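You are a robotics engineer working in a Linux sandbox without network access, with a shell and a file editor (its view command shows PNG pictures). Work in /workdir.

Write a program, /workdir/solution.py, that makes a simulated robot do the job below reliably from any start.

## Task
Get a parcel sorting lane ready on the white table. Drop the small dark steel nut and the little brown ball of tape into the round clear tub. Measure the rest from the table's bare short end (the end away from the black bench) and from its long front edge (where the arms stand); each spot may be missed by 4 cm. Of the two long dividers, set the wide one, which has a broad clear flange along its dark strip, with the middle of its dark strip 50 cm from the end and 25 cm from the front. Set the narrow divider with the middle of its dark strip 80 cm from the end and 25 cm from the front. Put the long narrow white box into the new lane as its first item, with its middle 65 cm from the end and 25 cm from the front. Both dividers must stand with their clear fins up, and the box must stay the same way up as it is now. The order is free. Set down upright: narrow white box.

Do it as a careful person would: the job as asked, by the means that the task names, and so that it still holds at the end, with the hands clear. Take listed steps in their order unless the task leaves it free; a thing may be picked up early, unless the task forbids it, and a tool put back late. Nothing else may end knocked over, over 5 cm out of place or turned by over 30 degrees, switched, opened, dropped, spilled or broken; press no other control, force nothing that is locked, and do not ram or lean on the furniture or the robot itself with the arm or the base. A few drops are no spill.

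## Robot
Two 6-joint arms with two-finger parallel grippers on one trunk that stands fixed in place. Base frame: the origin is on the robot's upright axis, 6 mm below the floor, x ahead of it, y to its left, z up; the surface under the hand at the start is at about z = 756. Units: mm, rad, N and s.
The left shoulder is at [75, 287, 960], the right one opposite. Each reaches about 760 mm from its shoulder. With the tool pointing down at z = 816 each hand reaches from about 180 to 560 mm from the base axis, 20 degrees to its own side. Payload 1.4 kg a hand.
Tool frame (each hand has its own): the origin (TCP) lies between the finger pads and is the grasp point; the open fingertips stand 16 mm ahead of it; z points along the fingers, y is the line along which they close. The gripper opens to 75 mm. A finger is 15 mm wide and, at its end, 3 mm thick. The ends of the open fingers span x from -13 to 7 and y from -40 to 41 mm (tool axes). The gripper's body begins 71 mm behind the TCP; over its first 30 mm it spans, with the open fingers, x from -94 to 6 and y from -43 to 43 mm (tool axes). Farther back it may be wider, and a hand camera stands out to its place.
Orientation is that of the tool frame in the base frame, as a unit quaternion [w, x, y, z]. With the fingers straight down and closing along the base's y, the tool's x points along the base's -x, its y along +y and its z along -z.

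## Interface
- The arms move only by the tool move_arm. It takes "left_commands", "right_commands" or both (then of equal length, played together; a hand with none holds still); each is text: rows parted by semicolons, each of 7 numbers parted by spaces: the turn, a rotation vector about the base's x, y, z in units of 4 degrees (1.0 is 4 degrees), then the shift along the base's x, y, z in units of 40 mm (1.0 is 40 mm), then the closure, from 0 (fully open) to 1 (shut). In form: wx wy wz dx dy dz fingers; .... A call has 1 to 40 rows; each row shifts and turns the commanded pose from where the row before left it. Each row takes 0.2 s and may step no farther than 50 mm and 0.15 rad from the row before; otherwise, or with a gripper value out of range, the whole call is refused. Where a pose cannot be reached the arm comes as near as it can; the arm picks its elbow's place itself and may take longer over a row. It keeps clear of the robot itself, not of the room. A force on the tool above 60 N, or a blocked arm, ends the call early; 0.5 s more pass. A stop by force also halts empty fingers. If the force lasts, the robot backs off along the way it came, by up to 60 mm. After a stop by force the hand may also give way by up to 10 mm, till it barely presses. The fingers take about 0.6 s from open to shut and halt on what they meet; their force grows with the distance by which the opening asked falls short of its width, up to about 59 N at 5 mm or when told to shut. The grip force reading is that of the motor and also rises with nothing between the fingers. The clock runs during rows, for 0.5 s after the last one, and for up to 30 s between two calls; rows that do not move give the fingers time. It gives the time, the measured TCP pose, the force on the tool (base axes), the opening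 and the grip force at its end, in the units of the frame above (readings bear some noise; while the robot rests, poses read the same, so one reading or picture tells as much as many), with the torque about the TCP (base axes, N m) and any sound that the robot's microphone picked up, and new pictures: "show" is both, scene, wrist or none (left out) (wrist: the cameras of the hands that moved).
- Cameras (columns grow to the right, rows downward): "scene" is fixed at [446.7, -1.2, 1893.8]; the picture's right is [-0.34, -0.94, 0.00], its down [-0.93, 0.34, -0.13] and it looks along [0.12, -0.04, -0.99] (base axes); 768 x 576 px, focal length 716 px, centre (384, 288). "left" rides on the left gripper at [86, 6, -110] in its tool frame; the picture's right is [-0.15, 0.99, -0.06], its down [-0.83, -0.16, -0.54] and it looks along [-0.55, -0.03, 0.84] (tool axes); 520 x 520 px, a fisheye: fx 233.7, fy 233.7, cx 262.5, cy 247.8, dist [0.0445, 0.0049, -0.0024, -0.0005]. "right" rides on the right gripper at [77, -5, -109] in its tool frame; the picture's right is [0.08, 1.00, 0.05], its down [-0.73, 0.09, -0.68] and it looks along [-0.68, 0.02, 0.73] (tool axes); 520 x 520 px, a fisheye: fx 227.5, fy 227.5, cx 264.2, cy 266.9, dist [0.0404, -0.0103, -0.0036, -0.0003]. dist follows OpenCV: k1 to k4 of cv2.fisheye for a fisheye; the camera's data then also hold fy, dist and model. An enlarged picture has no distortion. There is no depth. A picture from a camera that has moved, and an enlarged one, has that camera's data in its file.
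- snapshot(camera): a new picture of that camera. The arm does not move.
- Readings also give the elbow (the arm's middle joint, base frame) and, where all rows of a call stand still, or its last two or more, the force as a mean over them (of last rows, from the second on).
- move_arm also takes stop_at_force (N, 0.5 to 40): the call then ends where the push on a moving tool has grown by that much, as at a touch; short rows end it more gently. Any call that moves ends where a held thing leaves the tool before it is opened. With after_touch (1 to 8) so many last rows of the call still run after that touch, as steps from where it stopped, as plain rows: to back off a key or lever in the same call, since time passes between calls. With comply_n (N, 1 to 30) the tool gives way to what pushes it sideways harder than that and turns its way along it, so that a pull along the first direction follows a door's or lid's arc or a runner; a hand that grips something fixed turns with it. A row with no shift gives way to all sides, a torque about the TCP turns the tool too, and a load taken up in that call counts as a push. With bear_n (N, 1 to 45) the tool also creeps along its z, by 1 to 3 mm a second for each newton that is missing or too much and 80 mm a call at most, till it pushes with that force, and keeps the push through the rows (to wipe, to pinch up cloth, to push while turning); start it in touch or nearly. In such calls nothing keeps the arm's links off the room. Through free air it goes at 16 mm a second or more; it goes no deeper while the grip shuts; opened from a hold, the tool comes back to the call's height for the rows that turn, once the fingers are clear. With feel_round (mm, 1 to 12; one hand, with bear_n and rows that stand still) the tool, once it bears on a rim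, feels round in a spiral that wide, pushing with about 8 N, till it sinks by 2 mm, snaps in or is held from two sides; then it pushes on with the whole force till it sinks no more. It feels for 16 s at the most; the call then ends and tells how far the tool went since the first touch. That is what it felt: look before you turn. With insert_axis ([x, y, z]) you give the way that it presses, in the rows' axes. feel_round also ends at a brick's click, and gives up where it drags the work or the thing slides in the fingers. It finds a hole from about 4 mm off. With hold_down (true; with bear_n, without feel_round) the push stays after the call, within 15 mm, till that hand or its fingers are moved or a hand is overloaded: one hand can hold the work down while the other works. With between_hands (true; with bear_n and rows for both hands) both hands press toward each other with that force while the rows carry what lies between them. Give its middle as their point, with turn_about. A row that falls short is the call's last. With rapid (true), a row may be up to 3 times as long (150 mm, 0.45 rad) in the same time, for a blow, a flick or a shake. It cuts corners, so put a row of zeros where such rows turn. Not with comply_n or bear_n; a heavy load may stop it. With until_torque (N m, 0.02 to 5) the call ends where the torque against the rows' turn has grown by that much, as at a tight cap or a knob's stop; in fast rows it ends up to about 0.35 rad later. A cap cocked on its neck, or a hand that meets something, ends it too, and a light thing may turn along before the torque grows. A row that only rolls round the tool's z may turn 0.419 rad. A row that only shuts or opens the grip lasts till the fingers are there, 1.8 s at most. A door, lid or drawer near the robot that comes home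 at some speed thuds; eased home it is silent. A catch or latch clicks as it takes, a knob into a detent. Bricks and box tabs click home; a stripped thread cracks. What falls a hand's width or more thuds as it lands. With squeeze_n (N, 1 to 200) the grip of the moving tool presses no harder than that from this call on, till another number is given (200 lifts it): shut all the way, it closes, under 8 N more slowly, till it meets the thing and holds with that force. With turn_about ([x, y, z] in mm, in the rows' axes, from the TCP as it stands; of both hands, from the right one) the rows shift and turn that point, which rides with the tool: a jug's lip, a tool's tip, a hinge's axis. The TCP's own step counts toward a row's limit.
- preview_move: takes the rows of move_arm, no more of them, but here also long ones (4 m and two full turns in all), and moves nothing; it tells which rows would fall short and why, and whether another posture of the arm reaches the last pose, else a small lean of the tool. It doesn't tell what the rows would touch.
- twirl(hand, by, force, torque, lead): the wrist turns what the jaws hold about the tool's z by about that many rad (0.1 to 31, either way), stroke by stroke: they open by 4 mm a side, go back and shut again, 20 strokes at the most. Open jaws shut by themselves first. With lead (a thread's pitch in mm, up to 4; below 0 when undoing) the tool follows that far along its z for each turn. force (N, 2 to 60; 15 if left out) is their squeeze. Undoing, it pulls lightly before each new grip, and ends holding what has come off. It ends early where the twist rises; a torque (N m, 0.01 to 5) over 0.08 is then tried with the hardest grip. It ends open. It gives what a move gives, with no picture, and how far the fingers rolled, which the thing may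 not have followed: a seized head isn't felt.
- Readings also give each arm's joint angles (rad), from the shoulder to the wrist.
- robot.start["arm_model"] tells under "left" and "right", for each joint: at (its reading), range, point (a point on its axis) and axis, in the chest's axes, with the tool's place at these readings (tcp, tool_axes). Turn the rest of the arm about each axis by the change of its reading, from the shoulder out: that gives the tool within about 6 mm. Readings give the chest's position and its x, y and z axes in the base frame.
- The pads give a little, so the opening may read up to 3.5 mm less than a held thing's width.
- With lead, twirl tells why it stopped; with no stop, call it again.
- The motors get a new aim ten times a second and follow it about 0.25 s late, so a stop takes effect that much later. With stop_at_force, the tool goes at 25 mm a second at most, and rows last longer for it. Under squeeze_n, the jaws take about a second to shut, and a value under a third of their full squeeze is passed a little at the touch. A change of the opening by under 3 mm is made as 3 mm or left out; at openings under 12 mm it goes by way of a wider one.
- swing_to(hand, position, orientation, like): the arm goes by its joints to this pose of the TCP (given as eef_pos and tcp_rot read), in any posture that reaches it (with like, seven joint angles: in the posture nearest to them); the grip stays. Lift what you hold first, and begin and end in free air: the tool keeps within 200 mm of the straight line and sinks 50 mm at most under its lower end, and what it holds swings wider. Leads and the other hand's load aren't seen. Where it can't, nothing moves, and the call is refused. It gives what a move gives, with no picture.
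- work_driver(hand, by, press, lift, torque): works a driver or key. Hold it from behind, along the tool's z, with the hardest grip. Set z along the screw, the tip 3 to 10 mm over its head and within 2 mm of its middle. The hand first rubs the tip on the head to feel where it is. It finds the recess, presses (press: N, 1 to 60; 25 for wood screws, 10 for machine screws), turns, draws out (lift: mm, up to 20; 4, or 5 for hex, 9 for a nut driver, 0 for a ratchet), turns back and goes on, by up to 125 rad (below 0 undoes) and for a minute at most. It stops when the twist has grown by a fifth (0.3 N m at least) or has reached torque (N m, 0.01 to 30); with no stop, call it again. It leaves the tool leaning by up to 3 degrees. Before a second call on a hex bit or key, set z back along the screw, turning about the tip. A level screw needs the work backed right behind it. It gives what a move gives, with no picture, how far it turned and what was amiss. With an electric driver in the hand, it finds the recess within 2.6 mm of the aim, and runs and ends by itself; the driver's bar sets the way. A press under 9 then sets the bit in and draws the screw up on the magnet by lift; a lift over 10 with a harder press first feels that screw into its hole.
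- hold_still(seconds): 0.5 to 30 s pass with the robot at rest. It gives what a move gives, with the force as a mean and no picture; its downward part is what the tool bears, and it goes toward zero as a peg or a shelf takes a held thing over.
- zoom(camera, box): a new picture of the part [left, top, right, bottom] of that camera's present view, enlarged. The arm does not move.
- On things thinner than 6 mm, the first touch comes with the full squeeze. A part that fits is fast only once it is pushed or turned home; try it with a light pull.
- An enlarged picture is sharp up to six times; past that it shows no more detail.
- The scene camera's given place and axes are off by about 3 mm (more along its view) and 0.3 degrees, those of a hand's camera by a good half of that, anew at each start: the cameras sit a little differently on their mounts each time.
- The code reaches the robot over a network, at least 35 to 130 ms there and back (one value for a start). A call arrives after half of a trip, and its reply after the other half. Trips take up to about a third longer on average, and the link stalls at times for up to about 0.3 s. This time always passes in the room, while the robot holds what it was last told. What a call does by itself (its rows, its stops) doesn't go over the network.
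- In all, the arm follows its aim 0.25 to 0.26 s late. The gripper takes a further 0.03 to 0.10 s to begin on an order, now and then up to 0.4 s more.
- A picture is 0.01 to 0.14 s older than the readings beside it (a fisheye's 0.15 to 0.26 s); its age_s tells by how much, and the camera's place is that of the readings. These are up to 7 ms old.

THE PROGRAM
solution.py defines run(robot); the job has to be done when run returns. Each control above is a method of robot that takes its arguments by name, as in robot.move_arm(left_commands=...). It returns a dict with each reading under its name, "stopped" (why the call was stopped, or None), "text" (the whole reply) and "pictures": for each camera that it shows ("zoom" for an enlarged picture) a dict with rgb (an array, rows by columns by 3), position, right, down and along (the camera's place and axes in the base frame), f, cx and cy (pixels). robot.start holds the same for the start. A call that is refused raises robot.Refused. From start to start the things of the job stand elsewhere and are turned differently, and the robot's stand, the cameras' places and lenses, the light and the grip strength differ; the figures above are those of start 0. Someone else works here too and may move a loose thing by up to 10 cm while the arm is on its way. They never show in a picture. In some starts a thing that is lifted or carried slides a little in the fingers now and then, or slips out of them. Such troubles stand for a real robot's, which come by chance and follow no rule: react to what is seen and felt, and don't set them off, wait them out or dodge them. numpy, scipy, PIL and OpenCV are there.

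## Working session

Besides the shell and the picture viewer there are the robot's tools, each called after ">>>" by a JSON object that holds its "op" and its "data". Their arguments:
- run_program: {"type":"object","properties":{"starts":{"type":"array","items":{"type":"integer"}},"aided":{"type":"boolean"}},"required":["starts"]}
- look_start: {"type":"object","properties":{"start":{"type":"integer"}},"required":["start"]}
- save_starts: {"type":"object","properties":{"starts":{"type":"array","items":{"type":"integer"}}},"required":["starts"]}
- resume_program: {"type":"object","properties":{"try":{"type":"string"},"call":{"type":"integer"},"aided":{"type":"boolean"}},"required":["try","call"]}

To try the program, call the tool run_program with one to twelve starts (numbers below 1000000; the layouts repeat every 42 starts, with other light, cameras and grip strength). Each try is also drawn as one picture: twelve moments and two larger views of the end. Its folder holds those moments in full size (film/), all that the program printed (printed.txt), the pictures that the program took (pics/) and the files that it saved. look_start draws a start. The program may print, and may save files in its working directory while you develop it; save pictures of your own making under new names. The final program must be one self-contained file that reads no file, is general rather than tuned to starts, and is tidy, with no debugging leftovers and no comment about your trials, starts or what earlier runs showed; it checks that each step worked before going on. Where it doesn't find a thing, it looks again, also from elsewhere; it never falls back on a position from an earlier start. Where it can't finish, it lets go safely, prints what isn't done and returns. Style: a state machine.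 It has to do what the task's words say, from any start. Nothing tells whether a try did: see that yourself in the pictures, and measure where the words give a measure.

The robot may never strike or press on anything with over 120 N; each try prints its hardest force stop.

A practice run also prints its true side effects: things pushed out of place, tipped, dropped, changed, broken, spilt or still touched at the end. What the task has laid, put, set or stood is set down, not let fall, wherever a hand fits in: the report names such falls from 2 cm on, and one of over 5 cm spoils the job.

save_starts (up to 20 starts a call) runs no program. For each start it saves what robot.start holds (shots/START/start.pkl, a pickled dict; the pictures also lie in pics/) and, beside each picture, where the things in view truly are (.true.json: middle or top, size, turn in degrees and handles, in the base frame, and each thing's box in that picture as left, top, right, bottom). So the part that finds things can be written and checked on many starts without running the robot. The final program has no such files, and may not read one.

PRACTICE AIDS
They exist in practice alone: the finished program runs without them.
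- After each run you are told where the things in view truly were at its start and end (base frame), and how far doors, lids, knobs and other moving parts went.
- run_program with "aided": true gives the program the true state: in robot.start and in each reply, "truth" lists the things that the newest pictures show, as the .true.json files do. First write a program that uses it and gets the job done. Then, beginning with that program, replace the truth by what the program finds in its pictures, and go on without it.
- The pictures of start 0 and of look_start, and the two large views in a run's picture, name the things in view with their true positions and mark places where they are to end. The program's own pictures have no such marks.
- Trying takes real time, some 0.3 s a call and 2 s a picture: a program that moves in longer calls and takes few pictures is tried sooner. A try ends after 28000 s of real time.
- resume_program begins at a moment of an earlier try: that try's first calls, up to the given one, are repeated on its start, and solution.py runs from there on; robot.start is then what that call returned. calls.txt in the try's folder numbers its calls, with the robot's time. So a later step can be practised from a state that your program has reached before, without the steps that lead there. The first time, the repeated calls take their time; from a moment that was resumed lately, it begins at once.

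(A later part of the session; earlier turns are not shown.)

>>> {"op": "run_program", "data": {"starts": [17,18,20,21,22,24,25,26,27,29]}}

```text
start 17: the program ran to its end; ended at 340 s after 213 calls; force stops 0; side effects: none; picture: runs/014_start17/film.png
truly, at the start (base frame, mm): steel nut middle [521.0, -221.0, 756.0], turned 14.0 degrees; clear tub middle [499.0, -465.0, 793.0], turned -178.0 degrees; tape wad middle [327.0, -376.0, 762.0], turned 51.0 degrees; wide lane divider middle [415.0, -36.0, 776.0], turned -103.0 degrees; third lane top [528.0, -288.0, 753.0], turned -92.0 degrees; narrow white box middle [588.0, 233.0, 796.0], turned 83.0 degrees; second lane edge top [463.0, -146.0, 753.0], turned -92.0 degrees; lane divider middle [414.0, 114.0, 776.0], turned -92.0 degrees; second lane top [577.0, -10.0, 753.0], turned -92.0 degrees
truly, at the end (base frame, mm): steel nut middle [499.0, -465.0, 764.0], turned 39.0 degrees; clear tub middle [499.0, -465.0, 793.0], turned -178.0 degrees; tape wad middle [525.0, -494.0, 766.0], turned 20.0 degrees; wide lane divider middle [463.0, -294.0, 776.0], turned -92.0 degrees; third lane top [528.0, -288.0, 753.0], turned -92.0 degrees; narrow white box middle [478.0, -129.0, 796.0], turned 87.0 degrees; lane divider middle [489.0, 26.0, 776.0], turned -92.0 degrees; second lane top [577.0, -10.0, 753.0], turned -92.0 degrees
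GRASP: the white box is not where it was
wide [501. 241.]0 narro[799. 256.]0 white[640. 243.]179 tub[300. 282.]2 tub:['ball of tape', 'steel nut'] [1, 1, 1, 2, 2] cpu 29

start 18: the program ran to its end; ended at 316 s after 198 calls; force stops 0; side effects: none; picture: runs/014_start18/film.png
truly, at the start (base frame, mm): clear tub middle [633.0, -397.0, 788.0], turned -63.0 degrees; tape wad middle [356.0, -197.0, 760.0], turned -125.0 degrees; wide lane divider middle [432.0, 51.0, 774.0], turned -108.0 degrees; third lane top [535.0, -167.0, 751.0], turned -86.0 degrees; narrow white box middle [462.0, 403.0, 791.0], turned 59.0 degrees; second lane edge top [456.0, -32.0, 751.0], turned -86.0 degrees; lane divider middle [427.0, 254.0, 774.0], turned -86.0 degrees; second lane top [556.0, 115.0, 751.0], turned -86.0 degrees
truly, at the end (base frame, mm): steel nut middle [637.0, -396.0, 758.0], turned 169.0 degrees; clear tub middle [633.0, -397.0, 788.0], turned -63.0 degrees; tape wad middle [673.0, -395.0, 765.0], turned 100.0 degrees; wide lane divider middle [481.0, -168.0, 774.0], turned -86.0 degrees; third lane top [535.0, -167.0, 751.0], turned -86.0 degrees; narrow white box middle [477.0, 3.0, 791.0], turned 94.0 degrees; lane divider middle [469.0, 148.0, 774.0], turned -86.0 degrees; second lane top [556.0, 115.0, 751.0], turned -86.0 degrees
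wide [506. 249.]0 narro[798. 259.]0 white[650. 256.]-180 tub[241. 385.]-4 tub:['ball of tape', 'steel nut'] [1, 1, 1, 2, 1] cpu 29

start 20: the program ran to its end; ended at 407 s after 254 calls; force stops 0; side effects: none; picture: runs/014_start20/film.png
truly, at the start (base frame, mm): steel nut middle [612.0, -215.0, 751.0], turned -172.0 degrees; clear tub middle [656.0, -346.0, 786.0], turned 172.0 degrees; tape wad middle [570.0, -149.0, 757.0], turned -166.0 degrees; wide lane divider middle [605.0, 108.0, 771.0], turned -83.0 degrees; third lane top [532.0, -159.0, 747.0], turned -86.0 degrees; narrow white box middle [636.0, 405.0, 790.0], turned -130.0 degrees; second lane edge top [453.0, -24.0, 747.0], turned -86.0 degrees; lane divider middle [586.0, 243.0, 771.0], turned -86.0 degrees; second lane top [553.0, 123.0, 747.0], turned -86.0 degrees
truly, at the end (base frame, mm): steel nut middle [673.0, -348.0, 755.0], turned 148.0 degrees; clear tub middle [656.0, -346.0, 786.0], turned 172.0 degrees; tape wad middle [644.0, -337.0, 757.0], turned -163.0 degrees; wide lane divider middle [476.0, -166.0, 771.0], turned -86.0 degrees; third lane top [532.0, -159.0, 747.0], turned -86.0 degrees; narrow white box middle [470.0, 10.0, 790.0], turned -86.0 degrees; lane divider middle [456.0, 151.0, 771.0], turned -87.0 degrees; second lane top [553.0, 123.0, 747.0], turned -86.0 degrees
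DROP: the right arm was stopped: stopped in row 4 (right hand): the held thing left the tool; the commanded pose is now the measured one
CARRY: the left arm was stopped: stopped in row 14 (left hand): the held thing left the tool; the commanded pose is now the measured one
wide [500. 246.]-0 narro[792. 247.]-1 tub[282. 413.]-4 white[648. 251.]180 tub:['ball of tape', 'steel nut'] [1, 1, 2, 3, 1] cpu 32

start 21: the program ran to its end; ended at 363 s after 227 calls; force stops 0; side effects: none; picture: runs/014_start21/film.png
truly, at the start (base frame, mm): steel nut middle [520.0, -195.0, 744.0], turned 165.0 degrees; clear tub middle [553.0, -423.0, 779.0], turned 166.0 degrees; tape wad middle [452.0, -275.0, 750.0], turned 123.0 degrees; wide lane divider middle [562.0, 79.0, 764.0], turned -92.0 degrees; third lane top [461.0, -223.0, 741.0], turned -92.0 degrees; narrow white box middle [596.0, 303.0, 786.0], turned 116.0 degrees; second lane edge top [396.0, -80.0, 741.0], turned -92.0 degrees; lane divider middle [566.0, 171.0, 764.0], turned -93.0 degrees; second lane top [512.0, 55.0, 741.0], turned -92.0 degrees
truly, at the end (base frame, mm): steel nut middle [561.0, -455.0, 751.0], turned -72.0 degrees; clear tub middle [554.0, -423.0, 779.0], turned 166.0 degrees; tape wad middle [542.0, -440.0, 751.0], turned 93.0 degrees; wide lane divider middle [403.0, -222.0, 764.0], turned -92.0 degrees; third lane top [461.0, -223.0, 741.0], turned -92.0 degrees; narrow white box middle [423.0, -44.0, 786.0], turned 87.0 degrees; lane divider middle [420.0, 104.0, 764.0], turned -93.0 degrees; second lane top [512.0, 55.0, 741.0], turned -92.0 degrees
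PINCH: the hand's camera does not see the steel nut
wide [501. 246.]0 narro[804. 250.]-0 white[653. 257.]-1 tub[281. 405.]3 tub:['ball of tape', 'steel nut'] [2, 1, 2, 1, 1] cpu 29

start 22: the program ran to its end; ended at 303 s after 185 calls; force stops 0; side effects: none; picture: runs/014_start22/film.png
truly, at the start (base frame, mm): clear tub middle [542.0, -491.0, 787.0], turned -54.0 degrees; tape wad middle [364.0, -299.0, 759.0], turned -141.0 degrees; wide lane divider middle [503.0, 28.0, 772.0], turned -98.0 degrees; third lane top [450.0, -245.0, 749.0], turned -93.0 degrees; narrow white box middle [603.0, 305.0, 791.0], turned 79.0 degrees; second lane edge top [388.0, -101.0, 749.0], turned -93.0 degrees; lane divider middle [557.0, 148.0, 772.0], turned -93.0 degrees; second lane top [505.0, 33.0, 749.0], turned -93.0 degrees
truly, at the end (base frame, mm): steel nut middle [558.0, -483.0, 756.0], turned -41.0 degrees; clear tub middle [542.0, -491.0, 787.0], turned -54.0 degrees; tape wad middle [519.0, -516.0, 759.0], turned 59.0 degrees; wide lane divider middle [404.0, -243.0, 772.0], turned -93.0 degrees; third lane top [450.0, -245.0, 749.0], turned -93.0 degrees; narrow white box middle [409.0, -63.0, 791.0], turned 87.0 degrees; lane divider middle [419.0, 82.0, 772.0], turned -92.0 degrees; second lane top [505.0, 33.0, 749.0], turned -93.0 degrees
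PINCH: the hand's camera does not see the steel nut
wide [504. 259.]0 narro[807. 259.]1 white[658. 254.]-180 tub[237. 410.]3 tub:['ball of tape', 'steel nut'] [2, 1, 1, 1, 1] cpu 26

start 24: the program ran to its end; ended at 349 s after 211 calls; force stops 0; side effects: none; picture: runs/014_start24/film.png
truly, at the start (base frame, mm): steel nut middle [552.0, -270.0, 749.0], turned -57.0 degrees; clear tub middle [590.0, -402.0, 782.0], turned -141.0 degrees; tape wad middle [455.0, -49.0, 755.0], turned 52.0 degrees; wide lane divider middle [579.0, 124.0, 769.0], turned -90.0 degrees; third lane top [483.0, -181.0, 745.0], turned -90.0 degrees; narrow white box middle [572.0, 361.0, 788.0], turned 138.0 degrees; second lane edge top [414.0, -41.0, 745.0], turned -90.0 degrees; lane divider middle [580.0, 216.0, 769.0], turned -91.0 degrees; second lane top [525.0, 99.0, 745.0], turned -90.0 degrees
truly, at the end (base frame, mm): steel nut middle [634.0, -398.0, 756.0], turned -129.0 degrees; clear tub middle [590.0, -402.0, 782.0], turned -141.0 degrees; tape wad middle [594.0, -435.0, 755.0], turned 125.0 degrees; wide lane divider middle [427.0, -180.0, 769.0], turned -90.0 degrees; third lane top [483.0, -181.0, 745.0], turned -90.0 degrees; narrow white box middle [430.0, -10.0, 788.0], turned 89.0 degrees; lane divider middle [433.0, 140.0, 769.0], turned -90.0 degrees; second lane top [525.0, 99.0, 745.0], turned -90.0 degrees
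wide [506. 246.]0 narro[800. 251.]0 white[649. 248.]-0 tub[259. 411.]0 tub:['ball of tape', 'steel nut'] [1, 1, 2, 1, 1] cpu 28

start 25: the program ran to its end; ended at 321 s after 193 calls; force stops 0; side effects: none; picture: runs/014_start25/film.png
truly, at the start (base frame, mm): steel nut middle [570.0, -232.0, 762.0], turned 3.0 degrees; clear tub middle [635.0, -393.0, 795.0], turned -112.0 degrees; tape wad middle [298.0, -225.0, 769.0], turned -44.0 degrees; wide lane divider middle [471.0, -3.0, 782.0], turned 84.0 degrees; third lane top [540.0, -250.0, 759.0], turned -89.0 degrees; narrow white box middle [574.0, 269.0, 799.0], turned 110.0 degrees; second lane edge top [469.0, -111.0, 759.0], turned -89.0 degrees; lane divider middle [407.0, 146.0, 782.0], turned -89.0 degrees; second lane top [577.0, 30.0, 759.0], turned -89.0 degrees
truly, at the end (base frame, mm): steel nut middle [680.0, -396.0, 766.0], turned 65.0 degrees; clear tub middle [635.0, -393.0, 795.0], turned -112.0 degrees; tape wad middle [665.0, -420.0, 773.0], turned 178.0 degrees; wide lane divider middle [480.0, -199.0, 782.0], turned 91.0 degrees; third lane top [540.0, -250.0, 759.0], turned -89.0 degrees; narrow white box middle [492.0, -78.0, 799.0], turned 91.0 degrees; second lane edge top [469.0, -111.0, 759.0], turned -89.0 degrees; lane divider middle [488.0, 70.0, 782.0], turned -89.0 degrees; second lane top [577.0, 30.0, 759.0], turned -89.0 degrees
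wide [504. 246.]-180 narro[805. 258.]-0 white[652. 258.]-0 tub[335. 398.]-0 tub:['ball of tape', 'steel nut'] [1, 1, 1, 2, 1] cpu 29

start 26: the program ran to its end; ended at 344 s after 220 calls; force stops 0; side effects: none; picture: runs/014_start26/film.png
truly, at the start (base frame, mm): steel nut middle [536.0, -126.0, 763.0], turned -27.0 degrees; clear tub middle [519.0, -455.0, 798.0], turned 140.0 degrees; tape wad middle [354.0, -250.0, 770.0], turned 62.0 degrees; wide lane divider middle [510.0, 77.0, 783.0], turned -94.0 degrees; third lane top [485.0, -228.0, 760.0], turned -95.0 degrees; narrow white box middle [623.0, 294.0, 801.0], turned -97.0 degrees; second lane edge top [427.0, -82.0, 760.0], turned -95.0 degrees; lane divider middle [517.0, 169.0, 783.0], turned -95.0 degrees; second lane top [548.0, 48.0, 760.0], turned -95.0 degrees
truly, at the end (base frame, mm): steel nut middle [519.0, -456.0, 767.0], turned -67.0 degrees; clear tub middle [519.0, -456.0, 798.0], turned 140.0 degrees; tape wad middle [539.0, -492.0, 776.0], turned 156.0 degrees; wide lane divider middle [440.0, -233.0, 783.0], turned -95.0 degrees; third lane top [485.0, -228.0, 760.0], turned -95.0 degrees; narrow white box middle [441.0, -55.0, 801.0], turned -95.0 degrees; lane divider middle [456.0, 92.0, 783.0], turned -95.0 degrees; second lane top [548.0, 48.0, 760.0], turned -95.0 degrees
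wide [498. 260.]-0 narro[801. 249.]-0 white[649. 251.]180 tub[254. 359.]5 tub:['ball of tape', 'steel nut'] [1, 1, 1, 2, 1] cpu 27

start 27: the program ran to its end; ended at 646 s after 384 calls; force stops 0; side effects: none; picture: runs/014_start27/film.png
truly, at the start (base frame, mm): steel nut middle [595.0, -88.0, 761.0], turned -52.0 degrees; clear tub middle [600.0, -308.0, 794.0], turned -85.0 degrees; tape wad middle [639.0, -32.0, 767.0], turned 92.0 degrees; wide lane divider middle [625.0, 108.0, 781.0], turned -88.0 degrees; third lane top [534.0, -169.0, 758.0], turned -84.0 degrees; narrow white box middle [525.0, 417.0, 801.0], turned 155.0 degrees; second lane edge top [449.0, -37.0, 758.0], turned -84.0 degrees; lane divider middle [546.0, 233.0, 781.0], turned -84.0 degrees; second lane top [542.0, 114.0, 758.0], turned -84.0 degrees
truly, at the end (base frame, mm): steel nut middle [629.0, -273.0, 768.0], turned -47.0 degrees; clear tub middle [600.0, -308.0, 794.0], turned -85.0 degrees; tape wad middle [639.0, -32.0, 767.0], turned 92.0 degrees; wide lane divider middle [483.0, -179.0, 781.0], turned -84.0 degrees; third lane top [534.0, -169.0, 758.0], turned -84.0 degrees; narrow white box middle [463.0, -11.0, 801.0], turned 97.0 degrees; lane divider middle [447.0, 140.0, 781.0], turned -84.0 degrees; second lane top [542.0, 114.0, 758.0], turned -84.0 degrees
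PINCH: the hand's camera does not see the ball of tape
PINCH: the hand's camera does not see the ball of tape
PINCH: the hand's camera does not see the ball of tape
PINCH: the hand's camera does not see the ball of tape
PINCH: the hand's camera does not see the ball of tape
PINCH: the hand's camera does not see the ball of tape
PINCH: the hand's camera does not see the ball of tape
PINCH: the hand's camera does not see the ball of tape
PINCH: the hand's camera does not see the ball of tape
PINCH: the hand's camera does not see the ball of tape
ball of tape: NOT DONE
wide [502. 252.]-0 narro[800. 254.]0 white[645. 250.]0 tub[334. 355.]-7 ball [602. 425.]-7 tub:['steel nut'] [1, 10, 2, 1, 1] cpu 40

start 29: the program ran to its end; ended at 240 s after 138 calls; force stops 0; side effects: none; picture: runs/014_start29/film.png
truly, at the start (base frame, mm): steel nut middle [617.0, -224.0, 757.0], turned 87.0 degrees; clear tub middle [663.0, -486.0, 793.0], turned -96.0 degrees; tape wad middle [495.0, -395.0, 762.0], turned -138.0 degrees; wide lane divider middle [573.0, -88.0, 776.0], turned 73.0 degrees; third lane top [503.0, -308.0, 753.0], turned -96.0 degrees; narrow white box middle [714.0, 249.0, 796.0], turned -65.0 degrees; second lane edge top [448.0, -162.0, 753.0], turned -96.0 degrees; lane divider middle [642.0, 78.0, 776.0], turned -96.0 degrees; second lane top [571.0, -34.0, 753.0], turned -96.0 degrees
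truly, at the end (base frame, mm): steel nut middle [648.0, -531.0, 761.0], turned 41.0 degrees; clear tub middle [664.0, -486.0, 793.0], turned -96.0 degrees; tape wad middle [684.0, -493.0, 763.0], turned 130.0 degrees; wide lane divider middle [461.0, -249.0, 776.0], turned 84.0 degrees; third lane top [503.0, -308.0, 753.0], turned -96.0 degrees; narrow white box middle [714.0, 249.0, 796.0], turned -65.0 degrees; second lane edge top [448.0, -162.0, 753.0], turned -96.0 degrees; lane divider middle [484.0, 8.0, 776.0], turned -96.0 degrees; second lane top [571.0, -34.0, 753.0], turned -96.0 degrees
white box: NOT DONE, 456 mm from its spot
wide [505. 256.]180 narro[795. 253.]-0 white[1057.  456.]31 tub[316. 483.]6 tub:['ball of tape', 'steel nut'] [1, 1, 1, 0, 1] cpu 40
```

```bash
cd /workdir && ls && wc -l src/*.py && cat src/1_head.py src/2_vision.py
```

```text
a.log
b.log
build.sh
clean.py
debug.py
ed.py
fake.py
lib0.py
mont.py
ortho.py
pics
runs
score.py
shots
sm.sh
solution.py
src
src_010
start0
t1.py
t10.py
t11.py
t12.py
t13.py
t14.py
t15.py
t16.py
t17.py
t2.py
t3.py
t4.py
t5.py
t6.py
t7.py
t8.py
t9.py
tab.py
view
vw.py
wr1.py
wr2.py
wr3.py
  206 src/1_head.py
  478 src/2_vision.py
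  277 src/3_robot.py
  265 src/4_planning.py
  464 src/5_job.py
 1690 total
"""Get a parcel sorting lane ready.

The job runs as a state machine (class Job).  The scene camera finds the table's
edges and the things on it, a hand's camera guides each grasp, and everything is
surveyed again after each step.  Lengths are in mm, angles in rad, forces in N.
"""
from dataclasses import dataclass, replace
from enum import Enum, auto
from itertools import chain, product

import cv2
import numpy as np
from scipy.ndimage import gaussian_filter1d, grey_closing, maximum_filter1d
from scipy.ndimage import shift as shift_image
from scipy.optimize import least_squares
from scipy.sparse import coo_matrix
from scipy.sparse.csgraph import dijkstra
from scipy.spatial.transform import Rotation

NUT, WAD, TUB = "steel nut", "ball of tape", "tub"
WIDE, NARROW, BOX = "wide divider", "narrow divider", "white box"

# Where the things go: (from the bare end, from the front edge).
SPOTS = {WIDE: (500.0, 250.0), BOX: (650.0, 250.0), NARROW: (800.0, 250.0)}
ALLOWED_MISS = 40.0

# Rough shapes (length, width, height) that the pictures refine.  A divider's
# width is that of its dark strip; its fin and clear flange lie beside that.
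SHAPES = {NUT: (15, 15, 7), WAD: (30, 26, 22), TUB: (148, 148, 76),
          WIDE: (398, 60, 47), NARROW: (398, 52, 47), BOX: (200, 62, 85)}
FLANGE = {WIDE: 56.0, NARROW: 9.0}
FIN_GAP = {WIDE: 8.0, NARROW: 4.0}
STRIP_TOP = 2.0
TUB_TAPER = 0.78
TABLE_DEPTH = 700.0
WORK_LENGTH = 1260.0        # how far from the bare end things are looked for
TABLE_HEIGHT_GUESS = 750.0

# The plate under the shoulders: lowest and highest corner.
PLATE = np.array([[-70.0, -427.0, 818.0], [172.0, 427.0, 872.0]])

UP = np.array([0.0, 0.0, 1.0])
DEG = np.pi / 180


# ---------------------------------------------------------------- geometry

def norm(v):
    return np.linalg.norm(v, axis=-1)


def unit(v):
    return v / (norm(v)[..., None] + 1e-12)


def dot(a, b):
    return (a * b).sum(-1)


def wrap(angle, period=2 * np.pi):
    return (angle + period / 2) % period - period / 2


def turned(yaw, ahead, left=0.0, up=0.0):
    """The vector (ahead, left, up), turned about the vertical by yaw."""
    c, s = np.cos(yaw), np.sin(yaw)
    return np.stack(np.broadcast_arrays(c * ahead - s * left, s * ahead + c * left, up), -1)


def rotation(vector):
    return Rotation.from_rotvec(vector).as_matrix()


def rotation_vector(matrix):
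    return Rotation.from_matrix(matrix).as_rotvec()


def joined(edge_sets):
    return tuple(np.concatenate(part) for part in zip(*edge_sets))


@dataclass
class Table:
    corner: np.ndarray      # on the top, where the front edge meets the bare end
    yaw: float              # from the front edge inward
    depth: float = TABLE_DEPTH
    end_found: bool = False     # till then, the corner is anywhere on the front edge

    def point(self, from_end, from_front, height=0.0):
        return self.corner + turned(self.yaw, from_front, from_end, height)

    def measure(self, point):
        """(from the bare end, from the front edge)"""
        offset = point - self.corner
        return np.stack([offset @ turned(self.yaw, 0, 1), offset @ turned(self.yaw, 1)], -1)

    def middle(self, height=0.0):
        """Of the part that is worked on."""
        from_end = WORK_LENGTH / 2 if self.end_found else self.measure(np.zeros(3))[0]
        return self.point(from_end, 300, height)

    def bears(self, point):
        from_end, from_front = self.measure(point)
        return 10 < from_front < self.depth - 100 and (0 < from_end < WORK_LENGTH or not self.end_found)

    def edges(self):
        """Its edges before the robot, like Thing.edges."""
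        first = self.measure(self.middle())[0] - WORK_LENGTH / 2
        along, inward = first + np.arange(10, WORK_LENGTH, 15.0), np.arange(10, 550, 15.0)
        sides = [(self.point(along, 0), turned(self.yaw, 0 * along, -1)),
                 (self.point(along, self.depth), turned(self.yaw, 0 * along, 1)),
                 (self.point(0, inward), turned(self.yaw, 1, 0 * inward))]
        return joined(sides if self.end_found else sides[:2])


@dataclass
class Thing:
    """A thing that stands on the table.  A divider has its fin on its right."""
    name: str
    centre: np.ndarray      # of its foot
    yaw: float              # of its length
    length: float
    width: float
    height: float

    def point(self, ahead=0.0, left=0.0, up=0.0):
        return self.centre + turned(self.yaw, ahead, left, up)

    def local(self, points):
        """The points as (ahead, left, up) of its centre."""
        return (points - self.centre) @ rotation(self.yaw * UP)

    def moved(self, dx, dy, dz=0.0, turn=0.0):
        return replace(self, centre=self.centre + [dx, dy, dz], yaw=self.yaw + turn)

    def edges(self):
        """What a camera sees of its outline: points, and tangents with the brighter side left."""
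        if self.name == TUB:
            angles = np.arange(0, 360, 6) * DEG
            return (self.centre + turned(angles, self.width / 2, 0, self.height),
                    turned(angles, 0, -1))
        ahead, left, heading = rectangle(self.length, self.width, inset=5.0)
        if self.name == BOX:
            return self.point(ahead, left, self.height), turned(self.yaw + heading, 1)
        if self.name in FLANGE:
            # The fin often lies across the strip's right edge, so that edge counts less.
            kept = (heading > 0) | (np.arange(len(ahead)) % 3 == 0)
            ahead, left, heading = ahead[kept], left[kept], heading[kept]
        return self.point(ahead, left, STRIP_TOP), turned(self.yaw + heading, -1)

    def edges_from(self, eye):
        """Its edges as they show to a camera close by."""
        points, tangents = self.edges()
        if self.name == TUB:
            # Where the wall shows from outside, that side of the rim is the darker one.
            flare = (1 - TUB_TAPER) * self.width / 2 / self.height
            outward = np.cross(UP, tangents) - flare * UP
            return points, tangents * np.sign(dot(points - eye, outward))[:, None]
        if self.name != BOX:
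            return points, tangents
        ahead, left, _ = self.local(eye)
        heights = self.height - np.arange(6, 55, 8.0)
        edge_sets = [(points, tangents)]
        for end, side in product((1, -1), repeat=2):
            end_shows, side_shows = end * ahead > self.length / 2, side * left > self.width / 2
            if end_shows != side_shows:
                corner = self.point(end * self.length / 2, side * self.width / 2, heights)
                edge_sets.append((corner, 0 * corner + UP * end * side * (1 if end_shows else -1)))
        return joined(edge_sets)

    def footprint(self):
        """Points round its foot, as (ahead, left) of its centre."""
        flange = FLANGE.get(self.name, 0.0)
        ahead, left, _ = rectangle(self.length, self.width + flange)
        return ahead, left - flange / 2

    def distance(self, points):
        """How far the points are from its body."""
        ahead, left, up = np.moveaxis(self.local(points), -1, 0)
        if self.name in (TUB, NUT, WAD):
            foot = TUB_TAPER if self.name == TUB else 1.0
            radius = self.length / 2 * np.interp(up, [0, self.height], [foot, 1])
            beside = np.hypot(ahead, left) - radius
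        else:
            flange = FLANGE.get(self.name, 0.0)
            beside = corner_distance(abs(ahead) - self.length / 2,
                                     abs(left + flange / 2) - (self.width + flange) / 2)
        return corner_distance(beside, up - self.height)


def corner_distance(a, b):
    """Signed distance from the quadrant where both a and b are negative."""
    return np.hypot(np.maximum(a, 0), np.maximum(b, 0)) + np.minimum(np.maximum(a, b), 0)


def rectangle(length, width, inset=0.0):
    """Points anticlockwise round a rectangle: ahead, left, and the heading of their side."""
    corners = np.array([[-1, -1], [1, -1], [1, 1], [-1, 1], [-1, -1]]) * [length / 2, width / 2]
    rows = []
    for side in range(4):
        a, b = corners[side], corners[side + 1]
        margin = unit(b - a) * inset
        points = np.linspace(a + margin, b - margin, 10 if side % 2 else 32)
        rows.append(np.c_[points, np.full(len(points), side * np.pi / 2)])
    return np.vstack(rows).T


# ---------------------------------------------------------------- pictures

# Weights on log(red, green, blue).
BRIGHT = np.array([1, 1, 1]) / 3
WARM = np.array([0.5, 0.5, -1.0])
ORANGE = np.array([1.0, 0.0, -1.0])
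TABLE_TONE = 0.5 * BRIGHT - 1.5 * WARM
CARD_TONE = BRIGHT + 2 * WARM
CLOSE_CARD_TONES = np.column_stack([3 * WARM, BRIGHT])
TONES = {BOX: CARD_TONE, TUB: BRIGHT + WARM}


class View:
    """A picture with its camera.  What is hidden or outside it reads as NaN."""

    def __init__(self, picture):
        self.origin = np.array(picture["position"], float)
        self.axes = np.column_stack([picture[key] for key in ("right", "down", "along")])
        self.focal = np.array([picture["f"], picture.get("fy", picture["f"])])
        self.middle = np.array([picture["cx"], picture["cy"]])
        self.fisheye = picture["dist"] if picture.get("model") == "fisheye" else None
        self.log = np.log(picture["rgb"].astype(np.float32) + 8)
        self.hidden = np.zeros(self.log.shape[:2], np.uint8)
        if self.fisheye is not None:
            self.hidden += 1
            cv2.circle(self.hidden, tuple(map(int, self.middle)), int(1.05 * self.focal[0]), 0, -1)

    def project(self, points):
        local = (points - self.origin) @ self.axes
        aside = norm(local[..., :2]) + 1e-9
        angle = np.minimum(np.arctan2(aside, local[..., 2]), 1.5)
        if self.fisheye is None:
            radius = np.tan(angle)
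        else:
            radius = angle * np.polyval([*self.fisheye[::-1], 1], angle ** 2)
        return self.middle + self.focal * local[..., :2] * (radius / aside)[..., None]

    def hide(self, points, margin=0.0):
        """Hide the convex body round these points, grown by a margin."""
        ball = unit(np.array([p for p in product((-1, 0, 1), repeat=3) if any(p)]))
        grown = np.asarray(points)[:, None] + margin * ball
        pixels = self.project(grown.reshape(-1, 3)).round().astype(np.int32)
        cv2.fillConvexPoly(self.hidden, cv2.convexHull(pixels), 1)

    def layer(self, tone, blur=0.6):
        image = cv2.GaussianBlur(self.log @ tone.astype(np.float32), (0, 0), blur)
        image[self.hidden > 0] = np.nan
        return image

    def sample(self, tone, points, blur=0.6):
        return read_pixels(self.layer(tone, blur), self.project(points))


def read_pixels(image, pixels):
    return cv2.remap(image, pixels.astype(np.float32), None, cv2.INTER_LINEAR,
                     borderMode=cv2.BORDER_CONSTANT, borderValue=float("nan"))


def patch(centre, yaw, length, width, step):
    """A level grid of points round a centre; its rows run along yaw."""
    ahead = np.arange(-length / 2, length / 2 + 0.01, step)
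    left = np.arange(-width / 2, width / 2 + 0.01, step)
    return centre + turned(yaw, ahead[None, :], left[:, None])


def smooth(image, size):
    """Gaussian blur that leaves NaN out."""
    known = np.isfinite(image).astype(np.float32)
    total = cv2.GaussianBlur(np.nan_to_num(image), (0, 0), size)
    return total / np.maximum(cv2.GaussianBlur(known, (0, 0), size), 1e-4)


def sharp_rise(values):
    """How much the values step up from row to row; a soft slope, as of a shadow, counts little."""
    def rise(gap):
        return np.roll(values, -gap, 0) - np.roll(values, gap, 0)

    return 1.5 * rise(1) - 0.5 * rise(3)


def edge_normals(view, points, tangents):
    """Where edge points fall in the picture, and the way to their brighter side."""
    pixels = view.project(points)
    along = unit(view.project(points + tangents) - pixels)
    return pixels, np.stack([along[..., 1], -along[..., 0]], -1)


def step_strength(image, difference):
    """Of an image with two tones, the second counts whichever way it steps."""
    if image.ndim == 2:
        return difference
    return 0.12 * (np.tanh(difference[..., 0] / 0.12) + np.tanh(abs(difference[..., 1]) / 0.12))


def edge_contrast(view, image, edges, gap):
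    pixels, normals = edge_normals(view, *edges)
    bright, dark = read_pixels(image, np.stack([pixels + gap * normals, pixels - gap * normals]))
    return step_strength(image, bright - dark)


def best_guesses(view, tone, model, guesses, blur, count=1):
    """The parameter sets whose modelled edges show best in the picture."""
    image = view.layer(tone, blur)
    guesses = np.array(list(guesses), float)
    scores = [np.nansum(np.tanh(edge_contrast(view, image, model(guess), 1.5 * blur) / 0.25))
              for guess in guesses]
    return guesses[np.argsort(scores)[::-1][:count]]


def trace_edges(view, image, edges, reach):
    """The strongest edge within reach (pixels) of each modelled point."""
    pixels, normals = edge_normals(view, *edges)
    offsets = np.arange(-reach - 1, reach + 1.01, 0.25)
    lines = pixels[:, None] + offsets[:, None] * normals[:, None]
    along = normals[:, None, ::-1] * [1, -1]
    profile = np.mean([read_pixels(image, lines + step * along) for step in (-3, 0, 3)], axis=0)
    rise = step_strength(image, profile[:, 8:] - profile[:, :-8])
    seen = np.isfinite(rise).all(1)
    rise = gaussian_filter1d(np.nan_to_num(rise), 2, mode="nearest")
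    peak = rise.argmax(1)
    found = seen & (rise.max(1) > 0.025) & (peak > 0) & (peak < rise.shape[1] - 1)
    return pixels + offsets[peak + 4, None] * normals, normals, seen, found


@dataclass
class Fit:
    values: np.ndarray
    seen: np.ndarray        # per modelled point: in view
    matched: np.ndarray     # per modelled point: on an edge of the picture

    @property
    def support(self):
        return self.matched.sum() / max(self.seen.sum(), 1)


def fit_edges(view, tone, model, start, spread, reaches=(5, 3, 2), blur=0.7):
    """Fit the parameters of model(values) -> edges; spread says how far from zero they may lie."""
    image = view.layer(tone, blur)
    values, spread = np.array(start, float), np.array(spread, float)
    for reach in reaches:
        targets, normals, seen, found = trace_edges(view, image, model(values), reach)

        def misses(x):
            return dot(view.project(model(x)[0]) - targets, normals)

        def residuals(x):
            miss = misses(x)[found]
            return np.r_[miss / np.sqrt(1 + abs(miss) / (0.2 * reach)), x / spread]

        values = least_squares(residuals, values, x_scale=spread).x
< truncated lines 407-444 >
...(start, start - 1000, -step), np.arange(15, TABLE_DEPTH - 100, 5.0)
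    values = view.sample(BRIGHT, table.point(along[:, None], inward))

    def fall(gap):
        return np.roll(values, gap, 0) - np.roll(values, -gap, 0)

    drop = np.minimum(fall(3), np.fmin(fall(7), fall(14)))[14:-14]
    seen, falling = np.isfinite(drop).sum(1), (drop > 0.08).sum(1)
    rows = np.flatnonzero((falling >= 20) & (falling > 0.7 * seen))
    if not len(rows):
        return None
    rows = rows[rows < rows[0] + 8]
    end = np.average(along[rows + 14], weights=np.nanmedian(drop[rows], axis=1))
    return replace(table, corner=table.point(end, 0), end_found=True)


def find_rectangles(view, table, tone, shape, slack, contrast, count):
    """The likeliest (centre, yaw) of a level rectangle that is brighter than its surround."""
    length, width, height = shape
    step = 2.5
    points = patch(table.middle(height), table.yaw, 1900, 1900, step)
    image = view.sample(tone, points)
    from_front = table.measure(points)[..., 1]
    image[(from_front < -120) | (from_front > TABLE_DEPTH + 30)] = np.nan
    size = len(image)
    half = [round(width / 2 / step), round(length / 2 / step)]
    found = []
    for turn in np.arange(0, 180, 800 / length):
        matrix = cv2.getRotationMatrix2D(((size - 1) / 2,) * 2, turn, 1)
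        level = cv2.warpAffine(image, matrix, (size, size), borderValue=float("nan"))
        sides = []
        for axis, sign in product((0, 1), (1, -1)):
            fall = sign * (np.roll(level, 1, axis) - np.roll(level, -1, axis))
            edge = np.nan_to_num(np.clip(fall / contrast, -0.5, 1), nan=0.3)
            window = (2 * half[1] - 1, 1) if axis == 0 else (1, 2 * half[0] - 1)
            play = (2 * slack[0] + 1, 1) if axis == 0 else (1, 2 * slack[1] + 1)
            edge = cv2.dilate(cv2.blur(edge, window), np.ones(play, np.uint8))
            sides.append(np.roll(edge, -sign * half[axis], axis))
        score = (sides[0] + sides[1] + 2 * np.minimum(sides[0], sides[1])
                 + 0.7 * (sides[2] + sides[3]))
        for _ in range(3):
            _, value, _, (column, row) = cv2.minMaxLoc(score)
            yaw = table.yaw + turn * DEG
            offset = (np.array([column, row]) - (size - 1) / 2) * step
            found.append((value, points[size // 2, size // 2] + turned(yaw, *offset), yaw))
            cv2.ellipse(score, (column, row), (2 * half[1], half[0]), 0, 0, 360, -9, -1)
    chosen = []
    for _, centre, yaw in sorted(found, key=lambda item: -item[0]):
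        if all(abs((centre - other) @ turned(other_yaw, 0, 1)) > 15 or norm(centre - other) > 60
               or abs(wrap(yaw - other_yaw, np.pi)) > 0.3 for other, other_yaw in chosen):
            chosen.append((centre, yaw))
    return [(centre - height * UP, yaw) for centre, yaw in chosen[:count]]


def fit_outline(view, thing, reaches=(4, 2.5, 2)):
    """Fit a thing's place, turn, length and width."""
    def shaped(x):
        length, width = thing.length + x[3], thing.width + x[4]
        return replace(thing.moved(x[0], x[1], turn=x[2]),
                       length=width if thing.name == TUB else length, width=width)

    sizes = {WIDE: (2, 0.1), NARROW: (2, 0.1), BOX: (15, 8)}.get(thing.name, (1, 8))
    fit = fit_edges(view, TONES.get(thing.name, BRIGHT), lambda x: shaped(x).edges(),
                    np.zeros(5), [15, 15, 0.1, *sizes], reaches)
    return shaped(fit.values), fit


def middle_value(values):
    values = values[np.isfinite(values)]
    return float(np.median(values)) if len(values) else 0.0


def top_tone(view, tone, thing, height):
    """The tone of a thing's top, against that of the table round it."""
    top = patch(thing.point(up=height), thing.yaw, 0.7 * thing.length, 0.6 * thing.width, 4)
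    around = patch(thing.centre, thing.yaw, 300, 500, 10)
    return middle_value(view.sample(tone, top)) - middle_value(view.sample(tone, around))


def centre_along(view, strip):
    """The strip, slid to where its sides show; a lamp's glare can hide its ends."""
    step = 2.0
    along = np.arange(-strip.length, strip.length, step)[:, None]
    values = view.sample(BRIGHT, strip.point(along, np.array([-1, 0, 1]) * (strip.width / 2 + 4)))
    contrast = abs(np.diff(values)).min(1)
    present = grey_closing(np.nan_to_num(np.minimum(contrast / 0.15, 1), nan=1), 9)
    cover = np.convolve(present, np.ones(round(strip.length / step)), "same") * step
    return replace(strip, centre=strip.point(along[np.argmax(cover - 0.3 * abs(along[:, 0])), 0]))


def find_strips(view, table):
    """The dividers' dark strips, two at most."""
    length, width, height = np.mean([SHAPES[WIDE], SHAPES[NARROW]], axis=0)
    strips = []
    for centre, yaw in find_rectangles(view, table, -BRIGHT, (length, width, STRIP_TOP),
                                       (1, 1), 0.25, 8):
        strip, _ = fit_outline(view, Thing("strip", centre, yaw, length, width, height))
        strip, fit = fit_outline(view, centre_along(view, strip))
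        darkness = -top_tone(view, BRIGHT, strip, STRIP_TOP)
        if (fit.support > 0.5 and fit.seen.mean() > 0.4 and darkness > 0.2
                and 40 < strip.width < 70 and table.bears(strip.centre)):
            strips.append((fit.matched.mean() + darkness, strip))
    chosen = []
    for _, strip in sorted(strips, key=lambda item: -item[0]):
        if all(other.distance(strip.point(np.linspace(-150, 150, 7))).min() > 5
               for other in chosen):
            chosen.append(strip)
    return chosen[:2]


def profile_beside(view, strip, gaps, height):
    """The brightness at these distances from a strip's right edge, against that at the last."""
    along = np.linspace(-0.45, 0.45, 60)[:, None] * strip.length
    values = view.sample(BRIGHT, strip.point(along, -strip.width / 2 - gaps, height), blur=0.4)
    return np.array([middle_value(column - values[:, -1]) for column in values.T])


def flange_evidence(view, strip):
    """How much an even grey band, as broad as the wide flange, shows on a strip's right."""
    band = -profile_beside(view, strip, FLANGE[WIDE] + np.array([-26, -19, -12, -5, 6]), STRIP_TOP)
    return band[:-1].min() if band.max() < 0.25 else 0.0


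def fin_evidence(view, strip):
    """How plainly a fin's pale top and a narrow flange show on a strip's right."""
    offsets = np.arange(-7, 7.1, 0.5)
    top = profile_beside(view, strip, FIN_GAP[NARROW] + offsets, strip.height)
    foot = profile_beside(view, strip, FLANGE[NARROW] + offsets, STRIP_TOP)
    if foot[6] < -0.35:
        return 0.0
    return (top[7:-7] - np.maximum(top[:-14], top[14:])).max() + (foot[12:] - foot[:-12]).max()


def both_ways(strip, name):
    """The two dividers that a strip may belong to: with the fin on either side of it."""
    for yaw in (strip.yaw, strip.yaw + np.pi):
        inward = (strip.width - SHAPES[name][1]) / 2
        yield Thing(name, strip.centre + turned(yaw, 0, inward), yaw, *SHAPES[name])


def find_dividers(view, table):
    """Both dividers, told apart by the broad flange; or none."""
    strips = find_strips(view, table)
    if len(strips) < 2:
        return []
    pairs = []
    for strip, other in (strips, strips[::-1]):
        for wide in both_ways(strip, WIDE):
            rim = wide.point(np.linspace(-190, 190, 20), -wide.width / 2 - FLANGE[WIDE])
            gaps = other.distance(rim)
            evidence = max(flange_evidence(view, wide), 0.05 * (np.median(gaps) < 20))
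            pairs.append((evidence + 0.002 * strip.width - (gaps.min() < -5), wide, other))
    _, wide, other = max(pairs, key=lambda pair: pair[0])
    toward, away = sorted(both_ways(other, NARROW),
                          key=lambda narrow: wide.distance(narrow.point(0, -30)))
    return [wide, away if fin_evidence(view, away) > 0.1 else toward]


def find_box(view, table, others):
    best_score, best = 0.0, None
    for centre, yaw in find_rectangles(view, table, CARD_TONE, SHAPES[BOX], (1, 4), 0.12, 8):
        box, fit = fit_outline(view, Thing(BOX, centre, yaw, *SHAPES[BOX]), (6, 4, 2.5, 2))
        creamy = 0.012 < top_tone(view, WARM, box, box.height) < 0.15   # the table is greyer
        if (fit.support < 0.6 or fit.seen.mean() < 0.5 or not 49 < box.width < 74
                or not creamy or not table.bears(box.centre)
                or any(other.distance(box.centre) < 5 for other in others)):
            continue
        score = fit.matched.mean() ** 3 * min(top_tone(view, CARD_TONE, box, box.height), 0.2)
        if score > best_score:
            best_score, best = score, box
    return best


def find_tub(view, table, others):
    step, height = 3.0, SHAPES[TUB][2]
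    points = patch(table.middle(height), table.yaw, TABLE_DEPTH + 100, WORK_LENGTH + 100, step)
    image = view.sample(TONES[TUB], points, blur=0.8)
    slopes = np.nan_to_num(np.gradient(image))
    slopes = slopes / np.maximum(np.hypot(*slopes), 0.04)
    offsets = np.mgrid[-32:33, -32:33] * step
    radii = np.hypot(*offsets) + 1e-6
    found = []
    for radius in np.arange(63, 88, 3.0):
        ring = np.exp(-((radius - radii) / 3) ** 2)
        score = sum(cv2.filter2D(slope, -1, ring * offset / radii / ring.sum())
                    for slope, offset in zip(slopes, offsets))
        _, value, _, (column, row) = cv2.minMaxLoc(score)
        found.append((value, radius, points[row, column] - height * UP))
    for _, radius, centre in sorted(found, key=lambda item: -item[0])[:3]:
        tub, fit = fit_outline(view, Thing(TUB, centre, 0.0, 2 * radius, 2 * radius, height), (2, 2))
        if (fit.support > 0.5 and fit.seen.mean() > 0.45
                and all(other.distance(tub.centre) > 35 for other in others)):
            return tub
    return None


def find_small(view, table, name, others):
    """The nut or the ball of tape, anywhere on the table but at the other things; or None."""
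    step = 1.5
    points = patch(table.middle(), table.yaw, TABLE_DEPTH - 80, WORK_LENGTH, step)
    length, _, height = SHAPES[name]
    raised = points + height / 2 * UP
    orange = view.sample(ORANGE, raised)
    image = orange if name == WAD else -view.sample(BRIGHT, raised)
    core = np.where(np.isfinite(image), smooth(image, length / 5 / step), np.inf)
    ring = np.sort([shift_image(core, turned(angle, 1.15 * length / step)[:2], order=0, cval=np.inf)
                    for angle in np.arange(0, 360, 22.5) * DEG], axis=0)
    score = np.nan_to_num(core, posinf=-9) - ring[-2 if name == NUT else -6]
    if name == NUT:
        score -= np.maximum(smooth(orange, 6 / step) - smooth(orange, 30 / step) - 0.1, 0) * 3
    for other in others:
        score[other.distance(points) < 5] = 0
    best = np.unravel_index(np.argmax(score), score.shape)
    if score[best] < 0.3:
        return None
    return Thing(name, points[best], 0.0, *SHAPES[name])


def find_spot(view, thing, reach):
    """The nut or the ball of tape within reach of where it is thought to be, or None."""
    step = 1.0
    size = 2 * (reach + thing.length)
    points = patch(thing.point(up=thing.height / 2), 0.0, size, size, step)
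    orange, dark = (view.sample(tone, points, blur=1.0) for tone in (ORANGE, -BRIGHT))
    orange, dark = orange - middle_value(orange), dark - middle_value(dark)
    image = np.nan_to_num(orange if thing.name == WAD else dark * (orange < 0.25))
    body = np.sort(image[norm(points - thing.centre) < reach + 5])[-70]     # more than the nut's hole
    mask = image > max(0.25, body * (0.4 if thing.name == WAD else 0.63))
    mask = cv2.morphologyEx(mask.astype(np.uint8), cv2.MORPH_CLOSE, np.ones((5, 5), np.uint8))
    spots = []
    for outline in cv2.findContours(mask, cv2.RETR_EXTERNAL, cv2.CHAIN_APPROX_NONE)[0]:
        (column, row), sides, _ = cv2.minAreaRect(outline)
        centre = points[round(row), round(column)] - thing.height / 2 * UP
        narrow, long = np.sort(sides) * step / thing.length
        gap = cv2.distanceTransform(cv2.fillPoly(np.ones_like(mask), [outline], 0), cv2.DIST_L2, 3)
        contrast = middle_value(image[gap == 0]) - middle_value(image[abs(gap - 4) < 1])
        if (0.45 < narrow < 1.6 and long < 3.2 and contrast > 0.22      # a shadow is softer
                and norm(centre - thing.centre) < reach):
            spots.append(replace(thing, centre=centre))
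    return min(spots, key=lambda spot: norm(spot.centre - thing.centre), default=None)


def find_again(view, thing):
    """A thing near where it is thought to be: as it shows, as it was if hidden, or None if gone."""
    if thing.name in (NUT, WAD):
        hidden = np.isnan(view.sample(BRIGHT, patch(thing.centre, 0.0, 40, 40, 5))).any()
        return thing if hidden else find_spot(view, thing, 15)
    if np.isnan(view.sample(BRIGHT, thing.edges()[0][None])).mean() > 0.5:
        return thing
    reach = 120 if thing.name == BOX else 12
    shifts = [turned(thing.yaw, *shift)
              for shift in product(range(-reach, reach + 1, 4), range(-12, 13, 4))]
    shift = best_guesses(view, TONES.get(thing.name, BRIGHT), lambda x: thing.moved(*x).edges(),
                         shifts, 1.2)[0]
    found, fit = fit_outline(view, thing.moved(*shift))
    if thing.name in FLANGE:
        found, fit = fit_outline(view, centre_along(view, found))
    ends = abs(found.edges()[1] @ turned(found.yaw, 1)) < 0.5
    if thing.name == BOX and fit.matched[ends].sum() < 0.3 * fit.seen[ends].sum():
        return None
    return found if fit.support > 0.55 and abs(found.length - thing.length) < 12 else None


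def find_close(view, thing):
    """A divider, the box or the tub in a close picture, near where it should be; or None."""
    tone = TONES.get(thing.name, BRIGHT)
    across, turns = range(-24, 25, 3), np.array([-3, 0, 3]) * DEG
    along, spread = [0], [1, 15, 3, 0.05, 0.1]
    if thing.name == BOX:
        thing = replace(thing, width=thing.width + 2)   # from afar, its rounded folds don't show
        tone, along, spread = CLOSE_CARD_TONES, range(-24, 25, 4), [10, 15, 5, 0.05, 1.5]
    elif thing.name == TUB:
        along = across = range(-32, 33, 4)
        turns, spread = [0], [15, 15, 5, 0.001, 1.5]
    points, tangents = thing.edges_from(view.origin)
    ahead, left, up = thing.local(points).T

    def shaped(x):
        return replace(thing.moved(*turned(thing.yaw, *x[:3]), x[3]), width=thing.width + x[4])

    def model(x):
        return shaped(x).point(ahead, left * (1 + x[4] / thing.width), up), tangents

    guesses = product(along, across, (-7, 0, 7), turns, [0])
    fit = max((fit_edges(view, tone, model, guess, spread, (7, 4, 3), blur=1.0)
               for guess in best_guesses(view, tone, model, guesses, 2.0, 5)),
              key=lambda fit: fit.matched.sum())
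    found = shaped(fit.values)
    too_pale = thing.name in FLANGE and top_tone(view, BRIGHT, found, STRIP_TOP) > -0.3
    return None if too_pale or fit.support < 0.5 or fit.matched.sum() < 14 else found
```

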